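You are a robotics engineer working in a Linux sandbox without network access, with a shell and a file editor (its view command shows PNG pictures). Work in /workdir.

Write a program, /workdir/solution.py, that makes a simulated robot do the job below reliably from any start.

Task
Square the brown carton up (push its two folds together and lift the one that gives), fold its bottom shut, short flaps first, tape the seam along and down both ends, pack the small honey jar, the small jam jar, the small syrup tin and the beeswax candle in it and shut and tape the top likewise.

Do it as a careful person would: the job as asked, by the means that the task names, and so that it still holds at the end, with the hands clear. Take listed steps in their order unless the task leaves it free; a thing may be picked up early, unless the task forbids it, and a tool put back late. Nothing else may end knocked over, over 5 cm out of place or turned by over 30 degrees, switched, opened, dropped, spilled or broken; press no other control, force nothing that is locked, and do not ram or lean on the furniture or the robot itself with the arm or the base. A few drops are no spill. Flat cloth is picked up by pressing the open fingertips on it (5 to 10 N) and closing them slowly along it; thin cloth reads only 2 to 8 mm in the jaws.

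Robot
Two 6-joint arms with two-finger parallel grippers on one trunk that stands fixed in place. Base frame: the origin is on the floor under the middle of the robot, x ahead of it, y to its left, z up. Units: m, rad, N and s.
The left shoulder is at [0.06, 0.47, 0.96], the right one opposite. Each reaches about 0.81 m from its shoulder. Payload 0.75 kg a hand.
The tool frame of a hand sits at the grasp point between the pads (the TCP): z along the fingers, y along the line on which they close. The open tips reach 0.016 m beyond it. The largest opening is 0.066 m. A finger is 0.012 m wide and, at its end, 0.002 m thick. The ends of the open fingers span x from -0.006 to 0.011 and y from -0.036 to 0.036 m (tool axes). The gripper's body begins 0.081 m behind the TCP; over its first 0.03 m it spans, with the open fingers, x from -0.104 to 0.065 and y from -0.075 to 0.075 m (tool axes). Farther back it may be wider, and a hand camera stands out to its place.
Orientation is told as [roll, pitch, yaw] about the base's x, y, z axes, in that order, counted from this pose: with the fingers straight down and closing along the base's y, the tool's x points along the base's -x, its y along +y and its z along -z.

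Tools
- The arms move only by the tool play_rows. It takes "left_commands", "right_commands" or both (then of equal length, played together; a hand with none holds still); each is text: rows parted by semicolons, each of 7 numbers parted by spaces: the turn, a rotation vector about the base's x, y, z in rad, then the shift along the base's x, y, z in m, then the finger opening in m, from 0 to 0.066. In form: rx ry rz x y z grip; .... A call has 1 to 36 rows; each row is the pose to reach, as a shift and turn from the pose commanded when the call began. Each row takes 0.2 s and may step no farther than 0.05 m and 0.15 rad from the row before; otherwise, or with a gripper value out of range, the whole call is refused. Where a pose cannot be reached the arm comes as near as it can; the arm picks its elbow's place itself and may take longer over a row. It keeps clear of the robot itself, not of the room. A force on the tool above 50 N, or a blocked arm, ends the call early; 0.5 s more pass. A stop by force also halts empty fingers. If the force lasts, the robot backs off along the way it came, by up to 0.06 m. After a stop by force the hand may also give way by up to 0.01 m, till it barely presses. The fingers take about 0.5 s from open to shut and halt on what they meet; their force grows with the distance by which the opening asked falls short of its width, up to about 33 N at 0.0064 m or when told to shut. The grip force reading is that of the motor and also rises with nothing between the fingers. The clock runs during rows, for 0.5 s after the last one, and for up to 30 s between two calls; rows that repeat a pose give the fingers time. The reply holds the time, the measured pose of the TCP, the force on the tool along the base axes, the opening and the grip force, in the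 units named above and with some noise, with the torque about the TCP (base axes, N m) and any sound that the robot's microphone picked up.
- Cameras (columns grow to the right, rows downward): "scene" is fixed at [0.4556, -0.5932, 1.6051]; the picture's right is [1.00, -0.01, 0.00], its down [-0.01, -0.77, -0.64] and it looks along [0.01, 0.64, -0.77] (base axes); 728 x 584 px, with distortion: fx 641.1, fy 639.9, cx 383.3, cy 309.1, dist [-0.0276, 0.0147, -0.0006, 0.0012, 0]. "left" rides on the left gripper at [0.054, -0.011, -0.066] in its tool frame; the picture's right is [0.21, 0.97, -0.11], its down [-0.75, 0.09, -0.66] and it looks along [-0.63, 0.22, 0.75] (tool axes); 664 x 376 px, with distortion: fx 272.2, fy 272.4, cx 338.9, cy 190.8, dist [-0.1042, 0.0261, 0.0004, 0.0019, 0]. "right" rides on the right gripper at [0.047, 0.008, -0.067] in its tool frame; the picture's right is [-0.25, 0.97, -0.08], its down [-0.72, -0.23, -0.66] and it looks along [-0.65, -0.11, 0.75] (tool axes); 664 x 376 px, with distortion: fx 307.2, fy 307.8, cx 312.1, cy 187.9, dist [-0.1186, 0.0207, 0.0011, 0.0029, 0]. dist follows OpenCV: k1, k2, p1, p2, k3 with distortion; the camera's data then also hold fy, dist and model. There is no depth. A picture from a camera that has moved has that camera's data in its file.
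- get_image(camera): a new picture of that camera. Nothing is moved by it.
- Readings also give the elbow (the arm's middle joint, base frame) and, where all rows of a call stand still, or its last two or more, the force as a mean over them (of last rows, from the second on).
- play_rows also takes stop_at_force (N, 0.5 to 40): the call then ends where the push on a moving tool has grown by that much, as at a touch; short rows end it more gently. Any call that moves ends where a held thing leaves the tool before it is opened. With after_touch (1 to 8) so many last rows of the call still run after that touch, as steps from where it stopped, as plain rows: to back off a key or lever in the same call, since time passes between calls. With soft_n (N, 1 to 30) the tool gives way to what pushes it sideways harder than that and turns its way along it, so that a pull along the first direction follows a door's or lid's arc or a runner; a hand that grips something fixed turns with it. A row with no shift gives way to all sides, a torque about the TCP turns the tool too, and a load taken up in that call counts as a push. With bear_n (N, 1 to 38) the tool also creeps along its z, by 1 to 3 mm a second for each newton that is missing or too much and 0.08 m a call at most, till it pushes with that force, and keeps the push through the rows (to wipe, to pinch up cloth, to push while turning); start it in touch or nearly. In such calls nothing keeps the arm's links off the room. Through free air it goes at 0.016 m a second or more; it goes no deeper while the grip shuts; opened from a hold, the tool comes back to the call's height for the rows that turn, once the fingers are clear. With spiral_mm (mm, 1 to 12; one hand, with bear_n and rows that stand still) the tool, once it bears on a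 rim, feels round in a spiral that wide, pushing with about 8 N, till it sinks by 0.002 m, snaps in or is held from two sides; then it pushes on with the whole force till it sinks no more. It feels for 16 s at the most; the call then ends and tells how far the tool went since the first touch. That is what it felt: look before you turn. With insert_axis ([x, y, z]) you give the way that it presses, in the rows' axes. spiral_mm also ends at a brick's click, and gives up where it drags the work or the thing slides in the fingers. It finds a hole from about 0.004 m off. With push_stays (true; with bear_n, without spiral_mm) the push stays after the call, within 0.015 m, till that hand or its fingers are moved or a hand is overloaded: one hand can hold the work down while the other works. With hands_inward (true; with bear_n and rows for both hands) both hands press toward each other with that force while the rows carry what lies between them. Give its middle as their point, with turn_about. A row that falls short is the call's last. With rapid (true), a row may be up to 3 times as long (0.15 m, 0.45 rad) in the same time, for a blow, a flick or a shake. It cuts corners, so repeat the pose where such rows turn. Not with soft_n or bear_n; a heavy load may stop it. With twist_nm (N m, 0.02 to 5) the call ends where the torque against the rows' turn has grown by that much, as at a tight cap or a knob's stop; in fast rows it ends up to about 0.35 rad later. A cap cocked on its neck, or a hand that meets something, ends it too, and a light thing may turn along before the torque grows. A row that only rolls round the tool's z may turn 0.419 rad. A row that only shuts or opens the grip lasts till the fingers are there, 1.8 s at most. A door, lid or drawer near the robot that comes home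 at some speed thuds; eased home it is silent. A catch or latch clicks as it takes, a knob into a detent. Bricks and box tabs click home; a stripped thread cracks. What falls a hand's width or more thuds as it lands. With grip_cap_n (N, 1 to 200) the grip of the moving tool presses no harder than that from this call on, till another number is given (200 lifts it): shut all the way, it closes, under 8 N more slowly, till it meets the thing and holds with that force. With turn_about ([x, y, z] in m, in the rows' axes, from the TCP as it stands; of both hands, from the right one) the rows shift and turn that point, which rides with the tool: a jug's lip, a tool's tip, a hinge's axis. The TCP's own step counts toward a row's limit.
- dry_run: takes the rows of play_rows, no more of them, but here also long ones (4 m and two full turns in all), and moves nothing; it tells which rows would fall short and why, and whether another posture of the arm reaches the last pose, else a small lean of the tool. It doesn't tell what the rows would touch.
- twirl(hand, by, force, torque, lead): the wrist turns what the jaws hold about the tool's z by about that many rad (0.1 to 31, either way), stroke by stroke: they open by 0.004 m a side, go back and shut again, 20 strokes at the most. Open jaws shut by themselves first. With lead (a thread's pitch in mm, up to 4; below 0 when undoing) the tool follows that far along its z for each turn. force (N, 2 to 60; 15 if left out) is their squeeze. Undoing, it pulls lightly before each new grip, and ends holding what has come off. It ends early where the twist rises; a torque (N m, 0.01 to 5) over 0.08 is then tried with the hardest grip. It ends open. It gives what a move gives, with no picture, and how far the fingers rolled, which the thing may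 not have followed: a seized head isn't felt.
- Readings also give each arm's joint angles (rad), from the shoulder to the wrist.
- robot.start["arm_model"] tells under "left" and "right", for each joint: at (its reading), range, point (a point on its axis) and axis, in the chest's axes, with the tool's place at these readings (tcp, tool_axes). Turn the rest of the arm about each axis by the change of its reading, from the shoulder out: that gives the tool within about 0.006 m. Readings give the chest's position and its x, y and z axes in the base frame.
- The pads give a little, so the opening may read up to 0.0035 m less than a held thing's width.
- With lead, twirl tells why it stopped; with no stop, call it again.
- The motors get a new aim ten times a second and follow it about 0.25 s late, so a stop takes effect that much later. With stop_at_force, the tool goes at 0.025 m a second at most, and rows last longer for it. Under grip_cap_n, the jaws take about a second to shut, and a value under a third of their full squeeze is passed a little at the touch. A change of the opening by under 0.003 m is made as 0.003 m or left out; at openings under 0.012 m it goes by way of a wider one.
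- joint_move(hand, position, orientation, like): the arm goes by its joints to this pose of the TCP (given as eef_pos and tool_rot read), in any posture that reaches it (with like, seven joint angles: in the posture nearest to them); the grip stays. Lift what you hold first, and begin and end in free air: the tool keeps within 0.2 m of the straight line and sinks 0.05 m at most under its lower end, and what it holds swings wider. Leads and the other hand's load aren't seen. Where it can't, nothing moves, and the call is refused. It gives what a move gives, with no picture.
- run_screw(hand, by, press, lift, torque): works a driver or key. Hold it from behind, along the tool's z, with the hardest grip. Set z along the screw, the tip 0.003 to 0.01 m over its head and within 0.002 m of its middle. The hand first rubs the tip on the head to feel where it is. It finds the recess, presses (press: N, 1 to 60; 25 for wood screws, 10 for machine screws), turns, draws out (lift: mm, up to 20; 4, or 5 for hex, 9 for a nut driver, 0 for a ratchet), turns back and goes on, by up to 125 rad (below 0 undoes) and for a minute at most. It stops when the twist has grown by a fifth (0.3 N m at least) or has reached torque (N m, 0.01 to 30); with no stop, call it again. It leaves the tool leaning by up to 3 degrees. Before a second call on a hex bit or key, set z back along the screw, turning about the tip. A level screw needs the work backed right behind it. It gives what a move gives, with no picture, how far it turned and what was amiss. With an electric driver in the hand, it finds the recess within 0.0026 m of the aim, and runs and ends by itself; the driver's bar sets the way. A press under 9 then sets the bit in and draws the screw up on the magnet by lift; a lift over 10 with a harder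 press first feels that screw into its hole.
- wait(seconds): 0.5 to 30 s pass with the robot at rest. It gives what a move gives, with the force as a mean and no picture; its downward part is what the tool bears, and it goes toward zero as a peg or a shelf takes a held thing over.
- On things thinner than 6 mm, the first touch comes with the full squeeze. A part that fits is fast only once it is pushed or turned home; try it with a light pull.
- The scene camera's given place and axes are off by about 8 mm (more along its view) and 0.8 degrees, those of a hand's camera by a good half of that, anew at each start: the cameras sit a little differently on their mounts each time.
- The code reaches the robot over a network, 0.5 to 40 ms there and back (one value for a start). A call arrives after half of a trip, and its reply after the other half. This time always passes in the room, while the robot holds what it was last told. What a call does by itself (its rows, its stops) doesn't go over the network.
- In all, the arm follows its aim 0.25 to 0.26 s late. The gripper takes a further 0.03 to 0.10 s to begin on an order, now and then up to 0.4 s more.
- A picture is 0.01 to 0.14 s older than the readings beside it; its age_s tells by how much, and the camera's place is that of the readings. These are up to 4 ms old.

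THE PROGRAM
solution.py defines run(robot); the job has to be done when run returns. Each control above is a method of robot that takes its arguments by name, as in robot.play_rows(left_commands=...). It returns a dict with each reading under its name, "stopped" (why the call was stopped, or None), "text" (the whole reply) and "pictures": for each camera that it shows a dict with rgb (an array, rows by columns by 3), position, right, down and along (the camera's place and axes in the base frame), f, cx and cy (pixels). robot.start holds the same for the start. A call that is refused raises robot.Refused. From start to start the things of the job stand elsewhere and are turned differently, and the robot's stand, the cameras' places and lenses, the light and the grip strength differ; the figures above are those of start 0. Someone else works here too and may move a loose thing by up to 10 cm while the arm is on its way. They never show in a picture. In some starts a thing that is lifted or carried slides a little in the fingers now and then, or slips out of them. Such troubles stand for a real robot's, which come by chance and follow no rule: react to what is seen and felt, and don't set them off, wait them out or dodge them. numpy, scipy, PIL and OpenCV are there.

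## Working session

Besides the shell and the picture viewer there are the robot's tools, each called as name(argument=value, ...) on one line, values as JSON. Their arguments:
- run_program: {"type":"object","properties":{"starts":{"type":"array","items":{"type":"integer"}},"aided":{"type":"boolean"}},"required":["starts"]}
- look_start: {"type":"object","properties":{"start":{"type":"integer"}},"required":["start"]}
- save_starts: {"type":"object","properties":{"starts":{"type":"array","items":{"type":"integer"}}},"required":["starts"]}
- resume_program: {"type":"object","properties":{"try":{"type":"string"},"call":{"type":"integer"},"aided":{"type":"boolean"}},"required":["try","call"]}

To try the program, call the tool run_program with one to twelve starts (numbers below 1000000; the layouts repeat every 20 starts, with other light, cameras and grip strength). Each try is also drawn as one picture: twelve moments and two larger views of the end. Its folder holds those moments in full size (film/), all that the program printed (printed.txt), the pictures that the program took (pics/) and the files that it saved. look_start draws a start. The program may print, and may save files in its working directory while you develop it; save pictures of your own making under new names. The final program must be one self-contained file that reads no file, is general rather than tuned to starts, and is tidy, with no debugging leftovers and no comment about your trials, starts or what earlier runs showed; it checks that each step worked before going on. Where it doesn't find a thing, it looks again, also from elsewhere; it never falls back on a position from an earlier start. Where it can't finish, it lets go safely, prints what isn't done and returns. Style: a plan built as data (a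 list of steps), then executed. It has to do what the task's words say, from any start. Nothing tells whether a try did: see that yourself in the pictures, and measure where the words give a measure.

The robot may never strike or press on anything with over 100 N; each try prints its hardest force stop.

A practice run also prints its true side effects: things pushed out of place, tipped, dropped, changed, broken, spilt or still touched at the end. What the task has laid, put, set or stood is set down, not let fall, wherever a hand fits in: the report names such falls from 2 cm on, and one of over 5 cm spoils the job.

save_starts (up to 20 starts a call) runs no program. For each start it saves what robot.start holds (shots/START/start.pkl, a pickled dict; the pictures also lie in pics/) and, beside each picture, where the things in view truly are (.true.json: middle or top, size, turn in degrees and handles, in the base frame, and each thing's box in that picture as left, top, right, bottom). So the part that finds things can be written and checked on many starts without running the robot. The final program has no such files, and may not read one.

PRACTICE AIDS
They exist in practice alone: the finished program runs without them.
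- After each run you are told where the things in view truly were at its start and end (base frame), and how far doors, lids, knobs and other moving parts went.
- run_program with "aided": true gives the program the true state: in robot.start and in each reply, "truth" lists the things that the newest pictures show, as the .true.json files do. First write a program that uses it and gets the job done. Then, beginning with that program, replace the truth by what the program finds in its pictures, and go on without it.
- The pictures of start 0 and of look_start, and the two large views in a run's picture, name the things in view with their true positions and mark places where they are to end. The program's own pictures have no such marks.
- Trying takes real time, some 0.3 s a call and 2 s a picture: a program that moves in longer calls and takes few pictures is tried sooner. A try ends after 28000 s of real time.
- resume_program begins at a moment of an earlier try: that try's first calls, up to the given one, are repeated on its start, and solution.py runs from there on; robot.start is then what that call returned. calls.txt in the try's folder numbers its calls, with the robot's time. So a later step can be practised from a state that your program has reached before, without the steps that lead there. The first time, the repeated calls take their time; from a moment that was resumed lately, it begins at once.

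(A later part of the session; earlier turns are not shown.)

```bash
cd /workdir/dev; cat p1_sight.py p2_flat.py p3_things.py
```

```text
# ---------------------------------------------------------------- cameras

CARD_TONE = vec(0.19, 0.31, 0.15)


class Camera:
    """A camera, and what is learnt about it: how it truly sits and in what tone it shows the card."""

    def __init__(self, name, arm=None):
        self.name, self.arm = name, arm
        self.errors = np.zeros(6)
        self.cast = np.zeros(3)


class View:
    """One picture, and where it was taken from."""

    def __init__(self, camera, picture):
        self.camera = camera
        u, _, v = np.linalg.svd(np.column_stack([picture["right"], picture["down"], picture["along"]]))
        self.mount = Pose(picture["position"], u @ v)
        if camera.arm:
            self.mount, self.q = camera.arm.reading.inv() @ self.mount, camera.arm.q
        self.focus = vec(picture["f"], picture.get("fy", picture["f"]))
        self.centre = vec(picture["cx"], picture["cy"])
        self.lens = np.array(picture.get("dist", np.zeros(5)), float)
        self.rgb = np.asarray(picture["rgb"])
        self.smooth = cv2.GaussianBlur(self.rgb.astype(np.float32), (0, 0), 0.8)
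        self.size = vec(*self.rgb.shape[1::-1])
        self.free = None

    @property
    def pose(self):
        arm, errors = self.camera.arm, self.camera.errors
        holder = arm.place(self.q) @ TIP.inv() if arm else Pose()
        return holder @ self.mount @ Pose(errors[:3], rotv(errors[3:]))

    def project(self, points, pose=None):
        """Pixels of the points; far outside the picture for those beside or behind the camera."""
        local = (pose or self.pose).inv() @ points
        ahead = local[..., 2] > 0.4 * np.linalg.norm(local, axis=-1)
        x, y = np.moveaxis(local[..., :2] / np.where(ahead, local[..., 2], 1.0)[..., None], -1, 0)
        k1, k2, p1, p2, k3 = self.lens
        r = x * x + y * y
        swell = 1 + r * (k1 + r * (k2 + r * k3))
        bent = np.stack([x * swell + 2 * p1 * x * y + p2 * (r + 2 * x * x),
                         y * swell + 2 * p2 * x * y + p1 * (r + 2 * y * y)], -1)
        return np.where(ahead[..., None], bent * self.focus + self.centre, -1e4)

    def holds(self, pixels):
        return np.all((pixels > 2) & (pixels < self.size - 3), axis=-1)

    def shows(self, pixels):
        """Whether the pixels lie in the picture and off the robot, which is the grey that reaches in from its border."""
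        if self.free is None:
            tones = self.tones(lattice(*map(np.arange, self.size)))
            grey = (greyness(tones) & (tones[..., 2] < 0.15)).astype(np.uint8)
            _, patches = cv2.connectedComponents(np.pad(cv2.morphologyEx(grey, cv2.MORPH_OPEN, np.ones((5, 5))), 1, constant_values=1))
            self.free = cv2.dilate((patches == patches[0, 0]).astype(np.uint8), np.ones((7, 7)))[1:-1, 1:-1] == 0
        return self.free[tuple(np.moveaxis(np.clip(pixels + 0.5, 0, self.size - 1).astype(int), -1, 0))]

    def colours(self, pixels):
        flat = pixels.reshape(-1, 2).astype(np.float32)
        rows = np.resize(flat, (len(flat) // 256 + 1, 256, 2))
        colours = cv2.remap(self.smooth, rows, None, cv2.INTER_LINEAR, borderMode=cv2.BORDER_REPLICATE)
        return colours.reshape(-1, 3)[:len(flat)].reshape(*pixels.shape[:-1], 3)

    def tones(self, pixels):
        """Logs of red over green, of green over blue and of the brightness, without the camera's cast."""
        red, green, blue = np.moveaxis(np.log(self.colours(pixels) + 4), -1, 0)
        return np.stack([red - green, green - blue, green - math.log(128)], -1) - self.camera.cast


def cardness(tones):
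    """How much the tones look like card that faces up, from 0 to 1."""
    off = (tones - CARD_TONE) / vec(0.035, 0.04, 0.25)
    return np.exp(-0.5 * np.sum(off * off, axis=-1) ** 2)


def greyness(tones):
    """Whether the tones may be the robot's own."""
    return np.hypot(tones[..., 0], tones[..., 1]) < 0.15


def lattice(*axes):
    return np.stack(np.meshgrid(*axes, indexing="ij"), -1)


def adjust(unknowns, misses, rounds=2):
    """Robust least squares, in place. Unknowns are (values, expected values, spreads); misses count in their spreads."""
    for _ in range(rounds):
        base, slopes = misses(), []
        for values, _, spreads in unknowns:
            for i, spread in enumerate(spreads):
                values[i] += spread * 1e-3
                slopes.append((misses() - base) * 1e3)
                values[i] -= spread * 1e-3
        slopes = np.array(slopes)
        weighted = slopes / (1 + (2 * base) ** 2)
        drift = np.concatenate([(values - expected) / spreads for values, expected, spreads in unknowns])
        steps = np.linalg.solve(weighted @ slopes.T + np.eye(len(drift)), -weighted @ base - drift)
        for values, _, spreads in unknowns:
            values += steps[:len(values)] * spreads
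            steps = steps[len(values):]


# ---------------------------------------------------------------- the flat carton, and calibration on it

TABLE_GUESS = 0.74
ARM_SPREAD = np.r_[np.radians([1, 0.5, 0.5, 3, 2, 2, 0.5, 0.5, 0.5]), 0.003, 0.003, 0.003]
HAND_CAMERA_SPREAD = np.r_[0.003, 0.003, 0.006, [rad(0.3)] * 3]
SCENE_CAMERA_SPREAD = np.r_[0.005, 0.005, 0.01, [rad(0.5)] * 3]


def flat_outline():
    """Points on the upper edges of the flat carton and the ways out from them, in the frame of its lowest wall."""
    edges = [((-0.045, -0.29), (0.045, -0.29), -Y), ((-0.045, 0.12), (0.045, 0.12), Y)]
    for s in (-1, 1):
        edges += [((0.137 * s, -0.28), (0.137 * s, -0.06), X * s), ((0.1333 * s, -0.04), (0.1333 * s, 0.11), X * s),
                  ((0.06 * s, -0.288), (0.128 * s, -0.288), -Y), ((0.06 * s, 0.118), (0.125 * s, 0.118), Y),
                  ((0.06 * s, -0.052), (0.128 * s, -0.052), Y)]
    points = [(x, y, np.interp(y, (-0.29, -0.051, -0.049, 0.12), (0.0131, 0.0134, 0.013, 0.0077)), *out)
              for a, b, out in edges for x, y in np.linspace(a, b, round(norm(np.subtract(a, b)) / 0.012) + 1)]
    return np.hsplit(np.array(points), 2)


def table_frame(place):
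    x, y, z, yaw = place
    return Pose((x, y, z), rotv(Z * yaw))


def across(view, points, along, out):
    """Pixels of edge points, and unit steps in the picture across the edge toward its outside."""
    pose = view.pose
    pixels = view.project(points, pose)
    run = view.project(points + along * 1e-4, pose) - pixels
    normals = run[:, ::-1] * (1, -1) / (np.linalg.norm(run, axis=1, keepdims=True) + 1e-12)
    outward = np.sum((view.project(points + out * 1e-4, pose) - pixels) * normals, axis=1, keepdims=True)
    return pixels, normals * np.sign(outward)


def learn_cast(camera, views):
    """The card is the one large patch of even light brown ahead of the robot; its tone tells the camera's cast."""
    grid = lattice(np.arange(0.25, 0.65, 0.01), np.arange(-0.3, 0.3, 0.01), [TABLE_GUESS]).reshape(-1, 3)
    samples = []
    for view in views:
        pixels = view.project(grid)
        samples.append(view.tones(pixels[view.holds(pixels)]) + camera.cast - CARD_TONE)
    samples = np.vstack(samples)
    samples = samples[np.all(np.abs(samples) < (0.17, 0.15, 0.3), axis=1)]
    if len(samples) < 100:
        return False
    scaled = samples / (0.012, 0.012, 0.12)
    crowd = max((np.sum((scaled - trial) ** 2, axis=1) < 1 for trial in scaled[::len(scaled) // 100]), key=np.sum)
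    camera.cast = samples[crowd].mean(axis=0)
    return crowd.sum() > 80


def rough_flat(views):
    """Slides and turns the flat carton's rectangle over a map of where the pictures show card."""
    cell = 0.01
    grid = lattice(np.arange(0.1, 0.85, cell), np.arange(-0.55, 0.55, cell), [TABLE_GUESS + 0.01])[:, :, 0]
    card, seen = np.zeros(grid.shape[:2]), np.zeros(grid.shape[:2])
    for view in views:
        pixels = view.project(grid)
        tones = view.tones(pixels)
        shown = view.holds(pixels) & ~greyness(tones)
        card += shown * cardness(tones)
        seen += shown
    votes = (card - 0.4 * seen) / (seen + 1)
    window = lattice(np.arange(-26, 27) * cell, np.arange(-26, 27) * cell, [0])[:, :, 0]
    best = (-1, None)
    for yaw in range(-88, 90, 4):
        inside = np.all(np.abs(window @ spin(Z, yaw)) < (0.135, 0.205, 1), axis=-1)
        score = cv2.filter2D(votes, -1, inside / inside.sum(), borderType=cv2.BORDER_CONSTANT)
        if score.max() > best[0]:
            middle = grid[np.unravel_index(score.argmax(), score.shape)]
            best = (score.max(), np.r_[middle + spin(Z, yaw) @ vec(0, 0.085, -0.01), rad(yaw)])
    return best


def flat_edges(view, frame, reach):
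    """Where the card ends in the picture, within reach of each point of the outline."""
    points, out = flat_outline()
    world, out = frame @ points, out @ frame.R.T
    pixels, normals = across(view, world, np.cross(out, Z), out)
    scale = np.sum((view.project(world + out * 1e-3) - pixels) * normals, axis=1) / 1e-3
    offsets = np.linspace(-1, 1, 61) * (reach * scale + 5)[:, None]
    line = pixels[:, None] + offsets[..., None] * normals[:, None]
    tones = view.tones(line)
    card = cardness(tones) * view.holds(line)
    end = np.cumsum(card - 0.5, axis=1).argmax(axis=1)
    rough = line[np.arange(len(line)), end]
    close = rough[:, None] + np.arange(-3.5, 3.6, 0.25)[:, None] * normals[:, None]
    light = np.exp(view.tones(close)[..., 2])
    drop = light[:, :-4] - light[:, 4:]
    found = close[np.arange(len(line)), drop.argmax(axis=1) + 2]
    beyond = found[:, None] + vec(3, 5, 8)[:, None] * normals[:, None]
    good = (view.holds(pixels) & view.holds(beyond).all(axis=1) & (end > 5) & (end < 58) & (drop.max(axis=1) > 0.04)
            & (cardness(view.tones(found - 4 * normals)) > 0.5) & ~greyness(view.tones(beyond)).any(axis=1) & (scale > 250))
    if reach > 0.008:
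        good &= np.abs(points[:, 1] + 0.052) > 1e-4
    cut_face = np.sum((view.project(world - Z * 0.004) - pixels) * normals, axis=1).clip(0)
    return points[good], found[good], (normals / np.hypot(1.5 + reach * scale / 2, cut_face)[:, None])[good]


def calibrate(views, place, reaches=(0.06, 0.04, 0.02, 0.01, 0.005, 0.002, 0.0, 0.0)):
    """Fits the arms' and cameras' errors and the flat carton's place to its outline in all the views."""
    unknowns = [(place, np.r_[place[:2], TABLE_GUESS, place[3]], vec(0.1, 0.1, 0.01, 0.5))]
    for camera in dict.fromkeys(view.camera for view in views):
        unknowns.append((camera.errors, 0, HAND_CAMERA_SPREAD if camera.arm else SCENE_CAMERA_SPREAD))
        if camera.arm:
            unknowns.append((camera.arm.errors, 0, ARM_SPREAD))

    def misses():
        frame = table_frame(place)
        return np.concatenate([np.sum((view.project(frame @ points) - found) * weights, axis=1)
                               for view, (points, found, weights) in zip(views, edges)])

    for reach in reaches:
        edges = [flat_edges(view, table_frame(place), reach) for view in views]
        adjust(unknowns, misses)
    return edges, misses()


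# ---------------------------------------------------------------- loose things

def colour_classes(tones):
    redness, yellowness, light = np.moveaxis(tones, -1, 0)
    return {"red": redness - 0.5 * yellowness > 0.5,
            "yellow": (redness + yellowness + 0.6 * light.clip(0) > 0.95) & (yellowness > redness) & (redness > 0),
            "green": (redness < -0.13) & (yellowness > 0.05),
            "white": greyness(tones) & (light > 0.15)}


def ring(radius, height, x=0.0, y=0.0, count=12):
    angles = np.arange(count) * 2 * np.pi / count
    return np.column_stack([x + radius * np.cos(angles), y + radius * np.sin(angles), np.full(count, height)])


def stroke(start, end, count=8):
    return np.linspace(start, end, count)


class Solid:
    """A box; with a radius, grown by that much round its upright edges."""

    def __init__(self, pose, half, radius=0.0):
        self.pose, self.half, self.radius = pose, np.array(half, float), radius

    def distance(self, points):
        x, y, z = np.moveaxis(np.abs((points - self.pose.p) @ self.pose.R) - self.half, -1, 0)
        return self.corner(self.corner(x, y) - self.radius, z)

    @staticmethod
    def corner(a, b):
        return np.where((a > 0) & (b > 0), np.hypot(a, b), np.maximum(a, b))


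class Part:
    """An upright part of a thing: a box of size (length, width), or a cylinder of size (diameter,)."""

    def __init__(self, size, low, high, x=0.0, y=0.0, shows=True):
        self.size, self.low, self.high, self.middle, self.shows = size, low, high, vec(x, y, 0), shows
        if len(size) == 1:
            self.corners = ring(size[0] * 0.503, 0, x, y, 28)
        else:
            ends = self.middle + vec(*size, 0) / 2 * [(1, 1, 0), (-1, 1, 0), (-1, -1, 0), (1, -1, 0), (1, 1, 0)]
            self.corners = np.vstack([stroke(a, b, round(norm(b - a) / 0.006) + 1)[1:] for a, b in zip(ends, ends[1:])])

    def solid(self, frame):
        pose, height = frame @ Pose(self.middle + Z * (self.low + self.high) / 2), self.high - self.low
        if len(self.size) == 1:
            return Solid(pose, (0, 0, height / 2), self.size[0] / 2)
        return Solid(pose, vec(*self.size, height) / 2)

    def outline(self, eye):
        """Points on the edges that show from the eye, each with the ways along the edge and out from it."""
        along = np.roll(self.corners, -1, axis=0) - self.corners
        middles = self.corners + along / 2
        along /= np.linalg.norm(along, axis=1, keepdims=True)
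        out = np.cross(along, Z)
        facing = np.sum((eye - middles) * out, axis=1) > 0
        rows = [np.hstack([middles + Z * self.high, along, out])[facing | (eye[2] > self.high)],
                np.hstack([middles + Z * self.low, along, out])[facing | (eye[2] < self.low)]]
        for i in np.flatnonzero(facing != np.roll(facing, 1)):
            rows += [np.r_[self.corners[i] + Z * z, Z, out[i]] for z in np.arange(self.low + 0.004, self.high - 0.002, 0.006)]
        return np.vstack(rows)


class Thing:
    """Something that stands on the table. Probes (colour, weight, points) find it; its parts' edges place it exactly."""

    def __init__(self, name, probes, parts=(), yaws=(0,), rim=None):
        self.name, self.probes, self.parts, self.yaws, self.rim = name, probes, parts, yaws, rim
        self.place = None

    @property
    def frame(self):
        return table_frame(self.place)

    def solids(self):
        return [part.solid(self.frame) for part in self.parts]


class Leaflet(Thing):
    """The leaning board; its place is the middle of its lower edge."""

    def solids(self):
        return [Solid(self.frame @ Pose(R=spin(Y, 36)) @ Pose((0.05, 0, 0.165)), (0.05, 0.22, 0.165))]


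class Item(Thing):
    """Something to pack. Its first part is its body; the rim is that of the part which shows most from above."""

    weight, vantage = 1.3, Pose(Z * -0.08)

    def __init__(self, name, colour, top_weight, parts, yaws=(0,), rim=0):
        probes = [(colour, 0.4, ring(0.018, 0.03)), (colour, top_weight, ring(0.014, 0.062)), (colour, -0.3, ring(0.045, 0.03))]
        super().__init__(name, probes, parts, yaws, parts[rim])
        size, self.height = parts[0].size, parts[-1].high
        self.is_round = len(size) == 1
        self.balls = vec(*((side * (size[0] - size[-1]) * 0.6, 0, z, size[-1] / 2)
                           for side in (-1, 1) for z in (size[-1] / 2, self.height - size[-1] / 2)))

    def grips(self):
        """Ways to hold it: the fingertips' pose in its frame, its width there, and a cost."""
        turns = range(0, 360, 15 if self.is_round else 90)
        return [(Pose(Z * (self.rim.high - 0.01), aim(turn, tilt, roll)) @ TIP, self.parts[0].size[0 if turn % 180 else -1],
                 abs(tilt - 15) / 100 + roll / 1000 + 0.1 * (turn % 180 and not self.is_round))
                for turn in turns for tilt in (5, 15, 22, 30, 42) for roll in (0, 180)]


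class Gun(Thing):
    """The tape gun; x runs from the handle to the nose, z is up as it lies."""

    weight, vantage = 4.4, Pose((0.04, 0, -0.08), spin(Y, 28))
    is_round, roller = False, vec(0.1415, -0.0505, 0.029)
    balls = vec(*((x, -0.0168, 0.029, 0.018) for x in np.linspace(-0.14, -0.04, 5)), *np.c_[ring(0.027, 0.029, 0.037, 0.0095, 6), [0.03] * 6],
                (0.105, -0.03, 0.029, 0.029), (0.1415, -0.0505, 0.015, 0.014), (0.1415, -0.0505, 0.042, 0.014))

    def __init__(self):
        super().__init__(
            "tape gun",
            [("red", 0.35, ring(0.026, 0.055, 0.037, 0.0095)), ("yellow", 0.3, ring(0.045, 0.055, 0.037, 0.0095)),
             ("red", 0.35, stroke((-0.145, -0.0168, 0.03), (-0.04, -0.0168, 0.03)))],
            [Part((0.12, 0.022), 0.013, 0.045, -0.0935, -0.0168), Part((0.106,), 0.005, 0.053, 0.037, 0.0095),
             Part((0.073,), 0.053, 0.054, 0.037, 0.0095), Part((0.075, 0.07), 0, 0.056, 0.116, -0.03, shows=False)],
            range(0, 360, 5))

    def grips(self):
        return [(Pose((-0.05, -0.0168, 0.029), aim(turn, 0, 180)) @ TIP, 0.022, abs(turn) / 20) for turn in (0, 6, -6, 11, -11)]


def make_things():
    honey = Item("honey jar", "yellow", -0.3, [Part((0.052,), 0.001, 0.054), Part((0.049,), 0.060, 0.068)], rim=1)
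    jam = Item("jam jar", "red", -0.3, [Part((0.052,), 0.001, 0.048), Part((0.049,), 0.054, 0.062)], rim=1)
    tin = Item("syrup tin", "green", 0.2, [Part((0.052, 0.036), 0.001, 0.062), Part((0.02,), 0.066, 0.071)], range(0, 180, 10))
    candle = Item("candle", "yellow", 0.2, [Part((0.0448,), 0.001, 0.055)])
    leaflet = Leaflet("leaflet", [("white", 1.0, stroke((0.015, -0.2, 0.01), (0.015, 0.2, 0.01), 40)),
                                  ("white", -1.0, stroke((-0.012, -0.2, 0.0), (-0.012, 0.2, 0.0), 40)),
                                  ("white", -0.3, stroke((0.01, -0.225, 0.01), (0.01, 0.225, 0.01), 2))], yaws=range(-60, 61, 3))
    return (honey, jam, tin, candle), Gun(), leaflet


class Votes:
    """Maps of the table that tell, for a height over it, what the views agree on there."""

    CELL = 0.003

    def __init__(self, views, level, low=(0.14, -0.78), high=(0.92, 0.78)):
        self.views, self.maps = views, {}
        self.grid = lattice(*(np.arange(a, b, self.CELL) for a, b in zip(low, high)), [level])[:, :, 0]

    def layer(self, height):
        """The share of each colour, and under "edge" the way that edges run, as a complex number of twice their angle."""
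        if height not in self.maps:
            sums, seen = {}, 0
            for view in self.views:
                pixels = view.project((self.grid + Z * height).astype(np.float32))
                (ux, vx), (uy, vy) = (np.moveaxis(np.gradient(pixels, axis=axis), -1, 0) for axis in (0, 1))
                weight = np.sqrt(np.abs(ux * vy - uy * vx)).clip(0, 2) / 2 * view.shows(pixels)
                colours = contrasts(view.colours(pixels))
                slope = np.gradient(colours, axis=0) + 1j * np.gradient(colours, axis=1)
                found = dict(colour_classes(view.tones(pixels)),
                             edge=np.sum(slope ** 2, axis=2) / (np.sum(np.abs(slope) ** 2, axis=2) + 0.04))
                sums = {name: sums.get(name, 0) + weight * value for name, value in found.items()}
                seen = seen + weight
            self.maps[height] = {name: np.pad(value / np.maximum(seen, 0.5 + len(self.views) / 10), 80) for name, value in sums.items()}
        return self.maps[height]

    def clear_of(self, solids, margin):
        return np.all([solid.distance(self.grid + Z * 0.03) > margin for solid in solids], axis=0)

    def gather(self, name, points, factors):
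        votes, (rows, columns) = self.layer(points[0, 2])[name], self.grid.shape[:2]
        shifts = np.round(points[:, :2] / self.CELL).astype(int) + 80
        return sum(votes[i:i + rows, j:j + columns] * factor for (i, j), factor in zip(shifts, factors)).real / len(points)

    def scores(self, thing):
        """For each cell, how well the thing fits there, and at which yaw."""
        if thing not in self.maps:
            best, yaws = np.full(self.grid.shape[:2], -1.0), np.zeros(self.grid.shape[:2])
            for yaw in thing.yaws:
                turn = spin(Z, yaw).T
                score = sum(self.gather(colour, points @ turn, itertools.repeat(weight)) for colour, weight, points in thing.probes)
                if thing.rim:
                    points, _, out = np.hsplit(thing.rim.outline(Z)[:len(thing.rim.corners)], 3)
                    score = score + self.gather("edge", points @ turn, (out @ turn @ (1, -1j, 0)) ** 2)
                yaws[score > best] = rad(yaw)
                best = np.maximum(best, score)
            self.maps[thing] = best, yaws
        return self.maps[thing]

    def search(self, thing, allowed=True):
        scores, yaws = self.scores(thing)
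        scores = np.where(allowed, scores, -1)
        cell = np.unravel_index(scores.argmax(), scores.shape)
        return scores[cell], np.r_[self.grid[cell], yaws[cell]]


def contrasts(colours):
    """Colours on a scale on which a change of hue counts for more than one of brightness."""
    roots = np.sqrt(colours)
    return roots - 0.6 * roots.mean(axis=-1, keepdims=True)


def strongest_edges(view, points, along, out, reach):
    """For each edge point: the sharpest change of colour across it within reach, the step across, and the change."""
    pixels, normals = across(view, points, along, out)
    span = reach * view.focus[0] / np.linalg.norm(points - view.pose.p, axis=1) + 2
    offsets = np.arange(-math.ceil(span.max()) - 1, math.ceil(span.max()) + 1.1, 0.5)
    colours = contrasts(view.colours(pixels[:, None] + offsets[:, None] * normals[:, None]))
    change = np.linalg.norm(colours[:, 4:] - colours[:, :-4], axis=2)
    offsets = offsets[2:-2]
    best = (change * np.exp(-0.5 * (offsets / span[:, None]) ** 2) * (np.abs(offsets) <= span[:, None])).argmax(axis=1)
    found = pixels + offsets[best, None] * normals
    return found, normals, span, change[np.arange(len(best)), best] * view.shows(pixels) * view.shows(found)


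def thing_edges(view, thing, frame, reach):
    rows = np.vstack([part.outline(frame.inv() @ view.pose.p) for part in thing.parts if part.shows])
    points, along, out = np.hsplit(rows, 3)
    found, normals, span, change = strongest_edges(view, frame @ points, along @ frame.R.T, out @ frame.R.T, reach)
    good = change > 0.5
    return points[good], found[good], (normals / (1 + span / 2)[:, None])[good]


def refine(thing, views, place, reaches):
    """Fits the place to the thing's edges; returns how many edge points agree with it."""
    def misses():
        frame = table_frame(place)
        return np.concatenate([np.sum((view.project(frame @ points, pose) - found) * weights, axis=1)
                               for view, pose, (points, found, weights) in zip(views, poses, edges)])

    poses, expected = [view.pose for view in views], place.copy()
    for reach in reaches:
        edges = [thing_edges(view, thing, table_frame(place), reach) for view in views]
        adjust([(place, expected, vec(0.02, 0.02, 0.0005, 0.5 if len(thing.yaws) > 1 else 1e-4))], misses)
    return np.sum(np.exp(-(2 * misses()) ** 2))


def locate(thing, votes, allowed=True):
    """Finds the thing in the votes' views; tells whether it is there."""
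    score, place = votes.search(thing, allowed)
    thing.score = score
    if score < 0.58:
        return False
    if thing.parts:
        views = [view for view in votes.views if view.holds(view.project(place[:3] + Z * 0.03))]
        views = sorted(views, key=lambda view: norm(view.pose.p - place[:3]) / view.focus[0])[:8]
        thing.support = refine(thing, views, place, (0.004, 0.002, 0.001))
    thing.place = place
    return True


def bare_table(votes, flat):
    """Where the views agree on bare table top, in the tone that it has round the flat carton, or on card."""
    rim = flat @ (ring(1, 0, count=60) * (0.2, 0.28, 0) - Y * 0.085)
    samples = np.vstack([view.tones(pixels[view.holds(pixels)]) for view in votes.views for pixels in [view.project(rim)]])
    wood = np.median(samples[~greyness(samples)], axis=0)
    bare, seen = 0, 0
    for view in votes.views:
        pixels = view.project(votes.grid)
        tones = view.tones(pixels)
        other = np.any(list(colour_classes(tones).values()), axis=0) | greyness(tones)
        strength = tones[..., :2] @ wood[:2] / (wood[:2] @ wood[:2])
        alike = ((np.linalg.norm(tones[..., :2] - strength[..., None] * wood[:2], axis=-1) < 0.05)
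                 & (strength > 0.55) & (strength < 1.35) & (np.abs(tones[..., 2] - wood[2]) < 0.55))
        alike |= cardness(tones) > 0.5
        bare = bare + (view.shows(pixels) & alike)
        seen = seen + (view.shows(pixels) & (alike | ~other))
    return (bare >= 3) & (bare > 0.6 * seen)


def best_run(values):
    """First and last index of the stretch with the greatest sum."""
    sums = np.r_[0, np.cumsum(values)]
    end = np.argmax(sums - np.minimum.accumulate(sums))
    return np.argmin(sums[:end + 1]), end - 1


def find_table(votes, flat):
    """The table as the rectangle that holds most bare top and least else, and the spots on it that are surely table."""
    bare = bare_table(votes, flat)
    gains, points = np.where(bare[::2, ::2], 1.0, -0.7).ravel(), votes.grid[::2, ::2].reshape(-1, 3) - flat.p
    best = (0, None)
    for yaw in range(-44, 45):
        cells = np.round((points @ spin(Z, yaw))[:, :2] / 0.01).astype(int) + 150
        limits = np.array([(140, 160), (130, 160)])
        for axis in (1, 0, 1, 0):
            band = (cells[:, 1 - axis] >= limits[1 - axis, 0]) & (cells[:, 1 - axis] <= limits[1 - axis, 1])
            profile = np.bincount(cells[band, axis], gains[band])
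            limits[axis] = best_run(profile - 1e-6)
        gain = profile[limits[0, 0]:limits[0, 1] + 1].sum()
        if gain > best[0]:
            middle = flat.p + spin(Z, yaw) @ vec(*(limits.mean(axis=1) - 150) * 0.01, -0.4)
            best = (gain, Solid(Pose(middle, spin(Z, yaw)), (*(np.ptp(limits, axis=1) + 1) * 0.005, 0.4)))
    sure = (cv2.blur(bare.astype(float), (31, 31)) > 0.7) & (best[1].distance(votes.grid - Z * 0.1) < -0.055)
    return best[1], votes.grid[::5, ::5][sure[::5, ::5]]
```

```bash
cd /workdir/dev; cat p5_robot.py p6_work.py dj.py; cat mkd all.sh
```

```text
# ---------------------------------------------------------------- keeping clear

FINGER_BALLS = vec((0, 0, -0.005, 0.005), (0, 0.003, -0.025, 0.011), (0, 0.006, -0.05, 0.016), (0, 0.008, -0.075, 0.022))
HAND_BALLS = vec((0, -0.058, -0.103, 0.018), (0, -0.025, -0.103, 0.022), (0, 0.025, -0.103, 0.022), (0, 0.058, -0.103, 0.018),
                 (-0.088, 0, -0.131, 0.03), (-0.05, 0, -0.145, 0.022), (0.048, 0, -0.085, 0.018),
                 (0, 0, -0.135, 0.036), (0, 0, -0.18, 0.036), (0, 0, -0.216, 0.036))
STAND = Solid(Pose((0, 0, 0.4)), (0.18, 0.62, 0.435))


def carried(balls, pose):
    return np.column_stack([pose @ balls[:, :3], balls[:, 3]])


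def hand_balls(pose, opening):
    """The hand as rows of (x, y, z, radius)."""
    finger = FINGER_BALLS + (0, opening / 2, 0, 0)
    return carried(np.vstack([finger, finger * (1, -1, 1, 1), HAND_BALLS]), pose)


def arm_balls(arm, q, opening):
    """The hand, what it holds, and the links."""
    pose = arm.place(q)
    wrist = pose @ vec(0, 0, -0.216)
    elbow = arm.shoulder + rotv(Z * q[0]) @ vec(math.sin(q[1] + CRANK), 0, math.cos(q[1] + CRANK)) * UPPER_ARM
    links = np.column_stack([stroke(wrist, elbow, 7)[1:], np.full(6, 0.034)])
    return np.vstack([hand_balls(pose, opening), carried(arm.bulk, pose), links])


def gaps(balls, solids):
    """How near the balls come to each solid."""
    return np.array([np.min(solid.distance(balls[:, :3]) - balls[:, 3]) for solid in solids])


def gap(balls, solids):
    return gaps(balls, solids).min(initial=1.0)


class Balls:
    """Balls as an obstacle."""

    def __init__(self, balls):
        self.balls = balls

    def distance(self, points):
        return np.min(np.linalg.norm(points[:, None] - self.balls[:, :3], axis=-1) - self.balls[:, 3], axis=1)


def ease(arm, pose, near=RELAXED):
    """How far the joints stay from their ends, and the wrist from straight, at this pose; below 0 it is out of reach."""
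    q = arm.joints(pose, near)
    return min(np.min(q - JOINT_LOW), np.min(JOINT_HIGH - q), q[4] * np.sign(near[4]) - LEAST_BEND - 0.04)


def route(arm, end, opening, solids, margin=0.02):
    """Postures that lead the arm from its aim to the end posture by straight ways of the joints, clear of the solids."""
    start = arm.q_sent
    needed = np.minimum.reduce([gaps(arm_balls(arm, q, opening), solids) - 0.004 for q in (start, end)] + [np.full(len(solids), margin)])
    stops = []
    for q in (start, end):
        pose = arm.place(q)
        inward = unit((arm.shoulder - pose.p) * (1, 1, 0))
        for shift in (pose.R[:, 2] * -0.05, Z * 0.04, Z * 0.1 + inward * 0.02, Z * 0.18 + inward * 0.06, Z * 0.1 + inward * 0.12,
                      Z * 0.26 + inward * 0.12):
            stops.append(arm.joints(pose + shift, q))
        stops += [np.r_[q[0], lift, elbow, q[3:]] for lift, elbow in ((-0.6, 2.1), (-0.4, 1.6), (-0.9, 2.0))]
    nodes = [start, end] + [q for q in stops if np.all((q > JOINT_LOW) & (q < JOINT_HIGH)) and q[4] * np.sign(start[4]) > 0.2]

    def is_clear(a, b):
        between = np.linspace(a, b, 3 + int(np.sum(np.abs(b - a) * JOINT_SWEEP) / 0.02))
        return np.all(gaps(np.vstack([arm_balls(arm, q, opening) for q in between]), solids) >= needed)

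    def length(i, j):
        return norm((nodes[i] - nodes[j]) * JOINT_SWEEP) + 0.02

    queue, reached = [(0.0, 0.0, [0])], set()
    while queue:
        _, so_far, path = heapq.heappop(queue)
        if path[-1] in reached or (len(path) > 1 and not is_clear(nodes[path[-2]], nodes[path[-1]])):
            continue
        if path[-1] == 1:
            return [nodes[i] for i in path[1:]]
        reached.add(path[-1])
        for i in set(range(len(nodes))) - reached:
            heapq.heappush(queue, (so_far + length(path[-1], i) + length(i, 1), so_far + length(path[-1], i), path + [i]))
    return None


# ---------------------------------------------------------------- the worker

# Places from which the left hand looks (x, y, z, azimuth, tilt, roll); the right hand's are their mirror images.
HIGH_LOOKS = ((0.26, 0.33, 1.03, 0, 0, 0), (0.40, 0.30, 1.03, 0, 0, 0), (0.53, 0.32, 1.04, 0, 5, 0), (0.54, 0.50, 1.04, 0, 10, 0),
              (0.42, 0.56, 1.03, 0, 0, 0), (0.30, 0.44, 1.03, 20, 10, 0), (0.25, 0.57, 1.05, 20, 0, 0))
LOW_LOOKS = ((0.27, 0.07, 0.95, 10, 45, 135), (0.40, 0.18, 0.94, -50, 30, 90), (0.53, 0.15, 0.94, -90, 30, 90),
             (0.47, 0.19, 0.93, -130, 60, -90), (0.33, 0.17, 0.93, -90, 60, -90), (0.41, 0.07, 0.93, -90, 45, -135),
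             (0.39, -0.02, 0.94, -30, 15, -90))
REST = (0.28, 0.44, 1.03, 0, 0, 0)


def mirrored(arm, x, y, z, azimuth, tilt, roll):
    return Pose((x, y * arm.side, z), aim(azimuth * arm.side, tilt, roll * arm.side))


def backed(pose, distance):
    return pose + pose.R[:, 2] * -distance


def variants(*options):
    """All combinations of the options, those that stray least from each one's first value coming first."""
    picks = sorted(itertools.product(*(range(len(values)) for values in options)), key=norm)
    return [tuple(values[i] for values, i in zip(options, pick)) for pick in picks]


def opening_for(width):
    return min(width + 0.022, OPEN)


class Worker(Body):
    """The robot together with what it knows of the table."""

    def __init__(self, robot):
        super().__init__(robot)
        self.cameras = {arm: Camera(arm.name, arm) for arm in self.arms}
        self.cameras["scene"] = Camera("scene")
        self.items, self.gun, self.leaflet = make_things()
        self.flat = Thing("flat carton", [], [Part((0.274, 0.41), 0, 0.013, 0, -0.085)])
        self.carton = None
        self.table = Solid(Pose((0.6, 0, TABLE_GUESS - 0.4)), (0.4, 0.8, 0.4))
        self.level, self.spots = TABLE_GUESS, None
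        self.held = {}

    def other(self, arm):
        return self.right if arm is self.left else self.left

    def look(self, *eyes):
        cameras = [self.cameras[eye] for eye in eyes if eye in self.cameras]
        return [View(camera, self.robot.get_image(camera=camera.name)["pictures"][camera.name]) for camera in cameras]

    def obstacles(self, *but):
        things = (*self.items, self.gun, self.leaflet, self.flat, self.carton)
        return ([STAND] + [self.table] * (self.table not in but)
                + [solid for thing in things if thing and thing.place is not None and thing not in but for solid in thing.solids()])

    def go(self, paths, **options):
        """Moves along paths that nothing should stop."""
        if not self.move(paths, **options):
            raise Trouble(f"the move was stopped ({self.reply['stopped']})")

    def way_to(self, arm, pose, opening):
        other = self.other(arm)
        solids = self.obstacles() + [Balls(arm_balls(other, other.q, other.width))]
        return route(arm, arm.joints(pose, arm.q_sent), arm.width if arm in self.held else opening, solids)

    def travel(self, arm, pose, opening=None):
        """Brings one hand to the pose through free air."""
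        opening = arm.grip if opening is None else opening
        way = self.way_to(arm, pose, opening)
        if way is None:
            raise Trouble(f"the {arm.name} hand finds no free way")
        path = [opening] * 2 * (opening < arm.grip) + [(arm.place(q), opening) for q in way]
        pace = 0.55 if arm in self.held else 1
        self.go({arm: path + path[-1:]}, by_joints=True, step=0.045 * pace, turn=0.14 * pace)
        if arm.adrift:
            self.swing(arm, pose, arm.q_sent)

    def look_at(self, arm, target, distance, azimuth, pitch):
        """Brings the hand's camera to see the target between the open fingertips, and takes a picture."""
        solids = self.obstacles()
        for steeper, more in itertools.product((0, 10, 20, 30), (0, 15, -15, 30, -30)):
            turned = aim(azimuth + more * arm.side, 62 - pitch - steeper)
            pose = Pose(target, turned) @ Pose(vec(0.47, 0, -0.88) * (distance - 0.095))
            if ease(arm, pose) > 0.05 and gap(arm_balls(arm, arm.joints(pose), OPEN), solids) > 0.02 and self.way_to(arm, pose, OPEN):
                self.travel(arm, pose, OPEN); note('easiest', 'look', steeper, more)
                break
        else: note('easiest', 'look', 'none')
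        return self.look(arm)

    def survey(self):
        """Looks the table over, calibrates arms and cameras on the flat carton and finds everything."""
        for arm in self.arms:
            self.swing(arm, mirrored(arm, *HIGH_LOOKS[0]))
        views = []
        for number, place in enumerate(HIGH_LOOKS):
            self.go({arm: [(mirrored(arm, *place), OPEN)] * 2 for arm in self.arms}, by_joints=True, step=0.045, turn=0.14)
            views += self.look(*self.arms, *["scene"] * (number % 3 == 0))
        votes = Votes(views, self.level)
        locate(self.leaflet, votes, votes.grid[..., 0] > 0.5)
        for arm in self.arms:
            for place in (*LOW_LOOKS, REST):
                pose = mirrored(arm, *place)
                if gap(hand_balls(pose, OPEN), self.obstacles()) > 0.04:
                    self.travel(arm, pose)
                    views += self.look(arm)
        for camera in self.cameras.values():
            learn_cast(camera, [view for view in views if view.camera is camera])
        score, place = rough_flat(views)
        if score < 0.15:
            raise Trouble("the flat carton is not to be seen")
        edges, misses = calibrate(views, place)
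        if len(misses) < 600 or np.median(np.abs(misses)) > 0.4:
            raise Trouble("the pictures disagree about the flat carton")
        if max(len(points) for view, (points, _, _) in zip(views, edges) if not view.camera.arm) < 55:
            del self.cameras["scene"]
            views = [view for view in views if view.camera.arm]
        self.flat.place, self.level = place, place[2]
        votes = Votes(views, self.level)
        self.table, self.spots = find_table(votes, self.flat.frame)
        self.leaflet.place = None
        self.find([self.leaflet], votes)
        self.find([self.gun], votes)
        self.find(self.items, votes)
        self.views = views

    def find(self, things, votes):
        """Places the things so that together they fit the pictures best; tells whether all are to be seen."""
        free = (votes.clear_of(self.obstacles(self.table, self.flat, *things), 0.015)
                & (self.table.distance(votes.grid - Z * 0.1) < 0))

        def share_out(order):
            allowed, total, shares = free, 0, {}
            for thing in order:
                shares[thing] = allowed
                score, place = votes.search(thing, allowed)
                allowed = allowed & (np.linalg.norm(votes.grid - place[:3], axis=-1) > 0.038)
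                total += score
            return total, shares

        _, shares = max(map(share_out, itertools.permutations(things)), key=lambda result: result[0])
        return all([locate(thing, votes, allowed) for thing, allowed in shares.items()])

    def find_again(self, thing, views, radius):
        """Looks for the thing round where it was last known."""
        reach = radius + max(np.abs(points[:, :2]).max() for _, _, points in thing.probes)
        return self.find([thing], Votes(views, self.level, thing.place[:2] - reach, thing.place[:2] + reach))

    # ------------------------------------------------------------ planning moves

    def sweep(self, arm, path, near=RELAXED):
        """How much slack the joints keep along the path, and the balls that the arm sweeps."""
        pose, q, opening, slack, balls = None, None, arm.grip, 1.0, []
        for point in path:
            end, opening = point if isinstance(point, tuple) else (point, opening) if isinstance(point, Pose) else (pose, point)
            count = 1 + int(pose is not None and max(norm(end.p - pose.p) / 0.025, norm(logr(end.R @ pose.R.T)) / 0.2))
            for share in np.arange(1, count + 1) / count:
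                between = pose.blend(end, share) if pose else end
                last, q = q, arm.joints(between, near)
                slack = min(slack, ease(arm, between, near), 1 - np.abs(q - last).max() if pose else 1)
                balls.append(arm_balls(arm, q, opening))
            if slack < 0:
                break
            pose = end
        return slack, np.vstack(balls)

    def easiest(self, arm, make, choices, solids=(), near=RELAXED):
        """Of the choices, the one for which the arm follows make(*choice) best; of equally good ones, the first."""
        def cost(choice):
            slack, balls = self.sweep(arm, make(*choice), near)
            nearest = gap(balls[balls[:, 3] > 0.017], solids)
            if slack < 0.02 or nearest < -0.004:
                return math.inf
            return self.toll(balls) + 8 * max(0, 0.2 - slack) + 100 * max(0, 0.01 - nearest)

        total, choice = min(((cost(choice) + number / len(choices) / 2, choice) for number, choice in enumerate(choices)), default=(math.inf, None))
        if total == math.inf:
            raise Trouble(f"the {arm.name} hand finds no way to do it")
        note("easiest", make.__name__, choice, "%.1f" % total)
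        return choice

    def in_the_way(self, balls, margin=0.008):
        return [thing for thing in (*self.loose, self.gun) if thing.place is not None and gap(balls, thing.solids()) < margin]

    @property
    def loose(self):
        return self.items

    def toll(self, balls):
        """What it costs to have these balls swept: things to move first, and nearness to what stays."""
        nearest = gap(balls, [STAND] + self.leaflet.solids())
        if nearest < 0.003:
            return math.inf
        return max(0, 0.02 - nearest) * 100 + sum(3 if thing is self.gun else 0.1 for thing in self.in_the_way(balls))

    # ------------------------------------------------------------ picking and placing

    def stance_cost(self, arm, pose, opening, solids):
        """How awkward it is to bring the hand to this pose along its fingers."""
        slack = min(ease(arm, pose), ease(arm, backed(pose, 0.08)))
        if slack < 0.05:
            return math.inf
        balls = np.vstack([arm_balls(arm, arm.joints(backed(pose, back)), opening) for back in (0, 0.02, 0.05)])
        nearest = gap(balls, solids)
        return math.inf if nearest < -0.002 else max(0, 0.012 - nearest) * 80 + max(0, 0.4 - slack)

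    def grasps(self, thing):
        """The ways to take the thing where it stands, the best first: (cost, arm, grip, width)."""
        solids = self.obstacles(thing, self.table)
        ways = [(cost + self.stance_cost(arm, thing.frame @ grip, opening_for(width), solids), arm, grip, width)
                for arm in self.arms for grip, width, cost in thing.grips()]
        return sorted((way for way in ways if way[0] < math.inf), key=lambda way: way[0])

    def pick(self, thing, choose):
        """Takes the thing in the way that choose() gives as (arm, grip, width, ...), having looked at it once more."""
        for _ in range(6):
            choice = choose()
            arm, grip, width = choice[:3]
            opening, expected = opening_for(width), thing.frame @ grip
            self.travel(arm, expected @ thing.vantage, opening)
            if not self.find_again(thing, self.look(arm, "scene"), 0.01):
                self.seek(thing, arm)
                continue
            grip = min((grip for grip, _, _ in thing.grips()), key=lambda grip: norm((thing.frame @ grip).R - expected.R))
            pose = thing.frame @ grip
            if self.stance_cost(arm, pose, opening, self.obstacles(thing, self.table)) == math.inf:
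                continue
            self.go({arm: [backed(pose, 0.05)] * 2})
            self.settle({arm: backed(pose, 0.05)}, 0.003, 1)
            self.go({arm: [backed(arm.goal, -0.05)] * 2 + [0.0] * 4}, step=0.015)
            if abs(arm.width - width + 0.001) < 0.007:
                break
            self.go({arm: [opening] * 3 + [backed(pose, 0.08)]}, step=0.015)
        else:
            raise Trouble(f"the fingers do not get hold of the {thing.name}")
        hand = thing.frame.inv() @ arm.pose
        askew = 0 if thing.is_round else (heading(hand.R[:, 1]) + 45) % 90 - 45
        closing = hand.R[:, 1]
        held = Pose(hand.p + closing * (closing @ (grip.p - hand.p)), spin(Z, -askew) @ hand.R).inv()
        self.held[arm], thing.place = (thing, held, width), None
        arm.bulk, arm.load = carried(thing.balls, held), (thing.weight, TIP @ held @ thing.balls[:, :3].mean(axis=0))
        self.go({arm: [arm.goal + Z * 0.02]}, step=0.01)
        return choice

    def put(self, arm, frame):
        """Lowers the held thing from above the frame till it stands, and lets go of it."""
        thing, held, width = self.held[arm]
        above = frame @ held.inv() + Z * 0.018
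        self.go({arm: [above] * 2}, step=0.012)
        self.settle({arm: above}, 0.003, 1)
        if not self.feel(arm, -Z, 0.04):
            raise Trouble(f"the {thing.name} finds nothing to stand on")
        standing = arm.pose @ held; note("put", thing.name, ints((standing.p - frame.p) * 1000))
        thing.place = np.r_[standing.p[:2], frame.p[2], rad(heading(standing.R[:, 0]))]
        self.empty(arm)
        self.go({arm: [(arm.pose, min(width + 0.01, OPEN))] * 3 + [arm.pose + Z * 0.05]}, step=0.012)

    def empty(self, arm):
        del self.held[arm]
        arm.bulk, arm.load = arm.bulk[:0], (0.0, np.zeros(3))

    def seek(self, thing, arm):
        """Looks for a thing that has left its place, from more and more places."""
        views = self.look("scene")
        for count, place in enumerate(sorted(HIGH_LOOKS, key=lambda place: norm(mirrored(arm, *place).p - thing.place[:3]))):
            self.travel(arm, mirrored(arm, *place), OPEN)
            views += self.look(arm)
            if count and self.find_again(thing, views, 0.06 + 0.04 * count):
                return
        raise Trouble(f"the {thing.name} is not to be seen")

    def parking(self, thing, wanted):
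        """A grasp, and a frame on the table that leaves the wanted balls free."""
        solids = self.obstacles(thing, self.table)
        grasps = self.grasps(thing)[:8]
        turns = (0, 15, -15, 30, -30, 45, -45) if thing is self.gun else (0, 30, -30, 60, -60, 90, -90)
        options = []
        for turn in turns:
            R = spin(Z, turn) @ thing.frame.R
            points = self.spots[:, None] + thing.balls[:, :3] @ R.T
            room, spare = (np.min([solid.distance(points.reshape(-1, 3)).reshape(points.shape[:2]) - thing.balls[:, 3] for solid in group], axis=(0, 2))
                           for group in (solids, [Balls(wanted[wanted[:, 2] - wanted[:, 3] < self.level + 0.1])]))
            way = np.linalg.norm(self.spots - thing.place[:3], axis=1)
            costs = way + abs(turn) / 1000 + 5 * (0.04 - room).clip(0) + 3 * (0.04 - spare).clip(0)
            options += [(costs[i], Pose(self.spots[i], R)) for i in np.flatnonzero((room > 0.015) & (spare > 0.022))]
        for _, frame in sorted(options, key=lambda option: option[0]):
            for _, arm, grip, width in grasps:
                pose = frame @ grip
                if norm((pose.p - arm.shoulder)[:2]) < 0.62 and self.stance_cost(arm, pose, opening_for(width), solids) < 0.3:
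                    return arm, grip, width, frame
        raise Trouble(f"there is no room to set the {thing.name} aside")

    def set_aside(self, thing, wanted):
        arm, _, _, frame = self.pick(thing, lambda: self.parking(thing, wanted))
        self.travel(arm, frame @ self.held[arm][1].inv() + Z * 0.025)
        self.put(arm, frame)


# ======== dev harness
import pickle, io, glob, os, time, traceback
np.set_printoptions(suppress=True, linewidth=200, precision=3)
def tdict(r): return {t["name"].replace("brown carton ", ""): t for t in (r.get("truth") or [])}
def flat_frame(T):
    a = np.array(T["back wall"]["pivot"]); b = np.array(T["left wall"]["centre"])
    ey = unit((b - a) * [1, 1, 0]); ex = np.cross(ey, Z); o = a + ey * 0.29; o[2] = a[2] - 0.0095
    return Pose(o, np.column_stack([ex, ey, Z]))
def ints(v): return "(" + ",".join("%d" % round(x) for x in v) + ")"
class Pk(pickle.Pickler):
    def persistent_id(s, o):
        if isinstance(o, type) and globals().get(o.__name__) is o and o.__module__ == Pose.__module__: return o.__name__
        if isinstance(o, Spy): return "robot"
class Unpk(pickle.Unpickler):
    def persistent_load(s, n): return None if n == "robot" else globals()[n]
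def dumps(o):
    f = io.BytesIO(); Pk(f).dump(o); return f.getvalue()
def loads(b): return Unpk(io.BytesIO(b)).load()
def records(path):
    with open(path, "rb") as f:
        while True:
            try: yield pickle.load(f)
            except EOFError: return
class Spy:
    """wraps the robot: keeps the truth, logs the pictures"""
    def __init__(s, robot): s.r = robot; s.start = robot.start; s.Refused = robot.Refused; s.T = tdict(robot.start); s.first = dict(s.T); s.n = 0; s.fresh = {}
    def __getattr__(s, name):
        def call(**k):
            r = getattr(s.r, name)(**k); s.n += 1; s.fresh = tdict(r); s.T.update(s.fresh); s.first = {**s.T, **s.first}; s.last = r
            if name != "get_image":
                odd = [l for l in r["text"].split("\n") if not l.startswith(("clock", "left_", "right_", "chest", "left joints", "right joints", "stops so"))]
                if odd: note("TEXT", s.n, " | ".join(odd)[:200])
            return r
        return call
def note(*a):
    with open("notes.txt", "a") as f: print(*a, file=f)
def true_carton(T, M, like):
    """carton model from the truth, with the conventions of the model like"""
    k = {n: M @ np.array(T[n + " wall"]["centre"]) for n in ("left", "right", "back")}; c = (k["left"] + k["right"]) / 2; F = like.frame
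    ey = unit(k["left"] - k["right"]); sy = np.sign(ey @ F.R[:, 1]); u = unit(k["back"] - c); su = np.sign(u @ F.R[:, 0])
    C = Carton(np.r_[c[:2], like.place[2], rad(heading(ey * sy) - 90)]); C.on_flaps, C.lying = like.on_flaps, like.lying; C.shear[0] = math.asin(u @ ey * su * sy)
    end = "bottom" if like.on_flaps else "top"; names = [("back", "front")[int(su < 0)], ("left", "right")[int(sy < 0)], ("back", "front")[int(su > 0)], ("left", "right")[int(sy > 0)]]
    C.flaps = np.radians([T.get(f"{n} {end} flap", dict(now=0))["now"] for n in names]); C.dz = c[2] - C.frame.p[2]
    return C
def cdiff(C, D): return "%s yaw%.0f sh%.0f/%.0f fl%s/%s" % (ints((C.place - D.place)[:3] @ table_frame(D.place).R * 1000), deg(wrap(C.place[3] - D.place[3])), deg(C.shear[0]), deg(D.shear[0]), ints(np.degrees(C.flaps)), ints(np.degrees(D.flaps)))
def harness(Base):
    class DevJob(Base):
        def __init__(s, robot):
            super().__init__(Spy(robot)); s.M = Pose(); s.tag = "start"; s.done = []
            if robot.start["clock"] > 0.5:
                key = np.r_[robot.start["left_eef_pos"], robot.start["right_eef_pos"]]; best = (9, None)
                for f in sorted(glob.glob("/workdir/runs/*/marks.pkl"))[::-1][:80]:
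                    for st in records(f):
                        d = norm(st["key"] - key) + 0.00002 * abs(st["clock"] - robot.start["clock"])
                        if d < best[0]: best = (d, st, f)
                spy = s.robot; s.__dict__.update(loads(best[1]["state"])); s.robot = spy; spy.T = {**best[1]["T"], **spy.T}; s.take(dict(robot.start, stopped=None))
                print("resumed", best[2].split("/")[-2], best[1]["tag"], "%.4f" % best[0])
        def state(s): return dumps({k: v for k, v in s.__dict__.items() if k not in ("robot", "reply", "views")})
        def mark(s, tag):
            note("MARK", tag, "call", s.robot.n, "t=%.1f" % s.reply["clock"]); s.tag = tag
            pickle.dump(dict(tag=tag, n=s.robot.n, clock=s.reply["clock"], key=np.r_[s.reply["left_eef_pos"], s.reply["right_eef_pos"]], state=s.state(), T=s.robot.T, reply={k: v for k, v in s.reply.items() if k != "pictures"}), open("marks.pkl", "ab"))
        def look(s, *eyes):
            views = []
            for eye in eyes:
                for v in super().look(eye):
                    views.append(v); p = s.robot.last["pictures"][v.camera.name]
                    pickle.dump(dict(n=s.robot.n, tag=s.tag, cam=v.camera.name, pic={k: x for k, x in p.items() if k != "rgb"}, T=dict(s.robot.T), fresh=list(s.robot.fresh), state=s.state()), open("looks.pkl", "ab"))
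            return views
        def true(s, name): return next((t for k, t in s.robot.T.items() if name in k), None)
        def err(s, th):
            t = s.true(th.name)
            if th.place is None: return th.name[:2] + " MISS%.2f" % getattr(th, "score", 0)
            if not t: return th.name[:2] + "?"
            e = th.frame.inv() @ (s.M @ np.array(t["centre"])) * 1000; e[2] = (deg(th.place[3]) - t["yaw"] + 90) % 180 - 90
            return "%s%.2f/%d%s" % (th.name[:2], th.score, getattr(th, "support", 0), ints(e if len(th.yaws) > 1 else e[:2]))
        def survey(s):
            super().survey()
            if "back wall" in s.robot.T:
                s.M = s.flat.frame @ flat_frame(s.robot.T).inv(); pickle.dump(s.robot.first, open("truth.pkl", "wb"))
                note(ints((s.M @ s.flat.frame.p - s.flat.frame.p) * 1000), ints(s.table.half[:2] * 200), "scene" in s.cameras, *[s.err(t) for t in (s.gun, *s.items)])
        def track(s, views, **k):
            if not hasattr(Base, "track"): D = true_carton(s.robot.T, s.M, s.carton); note("guess", cdiff(s.carton, D), "dz%.0f" % (D.dz * 1000)); k.get("peek") or s.carton.__dict__.update(D.__dict__); return
            r = super().track(views, **k)
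            if s.robot.T: note("track", cdiff(s.carton, true_carton(s.robot.T, s.M, s.carton)), r)
            return r
        def peek(s, tag):
            s.say(tag, F=s.carton.frame)
            if s.robot.T: note("   ", cdiff(s.carton, true_carton(s.robot.T, s.M, s.carton)).split(" fl")[0])
        def gunsay(s, tag, top):
            R = s.right; held = s.held[R][1]; G = R.pose @ held; g = s.robot.fresh.get("red tape gun"); t = ""
            if g and "handles" in g:
                dc = G.inv() @ (s.M @ np.array(g["centre"])) - Z * 0.029; dh = G.inv() @ (s.M @ np.array(g["handles"][0])) - vec(-.094, -.0168, 0.029); w = np.cross(X, dc - dh) / 0.094
                D = true_carton(s.robot.T, s.M, s.carton).frame @ Pose(Z * (HALF_HEIGHT + CARD / 2))
                t = "true%s slip%s%s carton%s" % (ints(D.inv() @ (G @ Pose(dc + Z * 0.029, rotv(w)) @ (s.gun.roller - Z * 0.029)) * 1000), ints(dc * 1000), ints(np.degrees(w[1:])), ints(top.inv() @ D.p * 1000))
            note(tag, ints(top.inv() @ (G @ s.gun.roller) * 1000), "F" + ints(R.force @ top.R), t)
        def true_slip(s):
            R = s.right; G = R.pose @ s.held[R][1]; g = s.robot.T.get("red tape gun")
            dc = G.inv() @ (s.M @ np.array(g["centre"])) - Z * 0.029; dh = G.inv() @ (s.M @ np.array(g["handles"][0])) - vec(-.094, -.0168, 0.029); w = np.cross(X, dc - dh) / 0.094
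            return Pose(dc + Z * 0.029, rotv(w)) @ Pose(Z * -0.029)
        def gauge(s, arm, views):
            th, held, w = s.held[arm]; before = s.true_slip() if s.robot.T else None
            if hasattr(Base, "gauge"): super().gauge(arm, views)
            else: s.held[arm] = th, held @ before, w
            r = s.gun.roller; note("gauge", ints((held.inv() @ s.held[arm][1] @ r - r) * 1000), before and ints((before @ r - r) * 1000))
        def pick(s, th, choose):
            r = super().pick(th, choose); note("picked", th.name, r[0].name, "w%.3f" % r[0].width, "score %.2f" % th.score); return r
        def find_again(s, th, views, radius):
            ok = super().find_again(th, views, radius); note("again", len(views), ok, s.err(th)); return ok
        def angles(s):
            return " ".join("%s=%.0f" % ("".join(w[0] if w != "back" else "k" for w in n.split()[:2]), t["now"]) for n, t in sorted(s.robot.T.items()) if "now" in t and abs(t["now"]) > 1.6 and n not in ("back wall", "right wall"))
        def say(s, tag="", arms=None, F=Pose()):
            note(tag, *["%s%s e%s F%s" % (a.name[0].upper(), ints(F.inv() @ a.pose.p * 1000), ints((a.pose.p - a.goal.p) @ F.R * 1000), ints(a.force @ F.R)) for a in (s.arms if arms is None else arms)], s.angles())
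    return DevJob
def dev_run(robot, *steps):
    j = harness(Job)(robot)
    try:
        for name in steps:
            if name not in j.done: getattr(j, name.split(":")[0])(*name.split(":")[2:]); j.done.append(name); j.mark(name)
    except (Trouble, robot.Refused) as e: print("TROUBLE", name, str(e)[:200], [f.lineno for f in traceback.extract_tb(e.__traceback__)][1:]); note("TROUBLE", e)
    return j
#!/bin/bash
# mkd step step ... : dev solution that runs these Job methods
cd /workdir/dev; s=""; for a in "$@"; do s="$s, \"$a\""; done; (cat p[0-9]_*.py dj.py; echo "def run(robot): dev_run(robot$s)") > ../solution.py; python3 -m py_compile ../solution.py; date
ALL="square_up stand_up fold_first fold_long tape turn_over pack:a:0 pack:b:1 pack:c:2 pack:d:3 fold_first:top fold_long:top tape:top"
```

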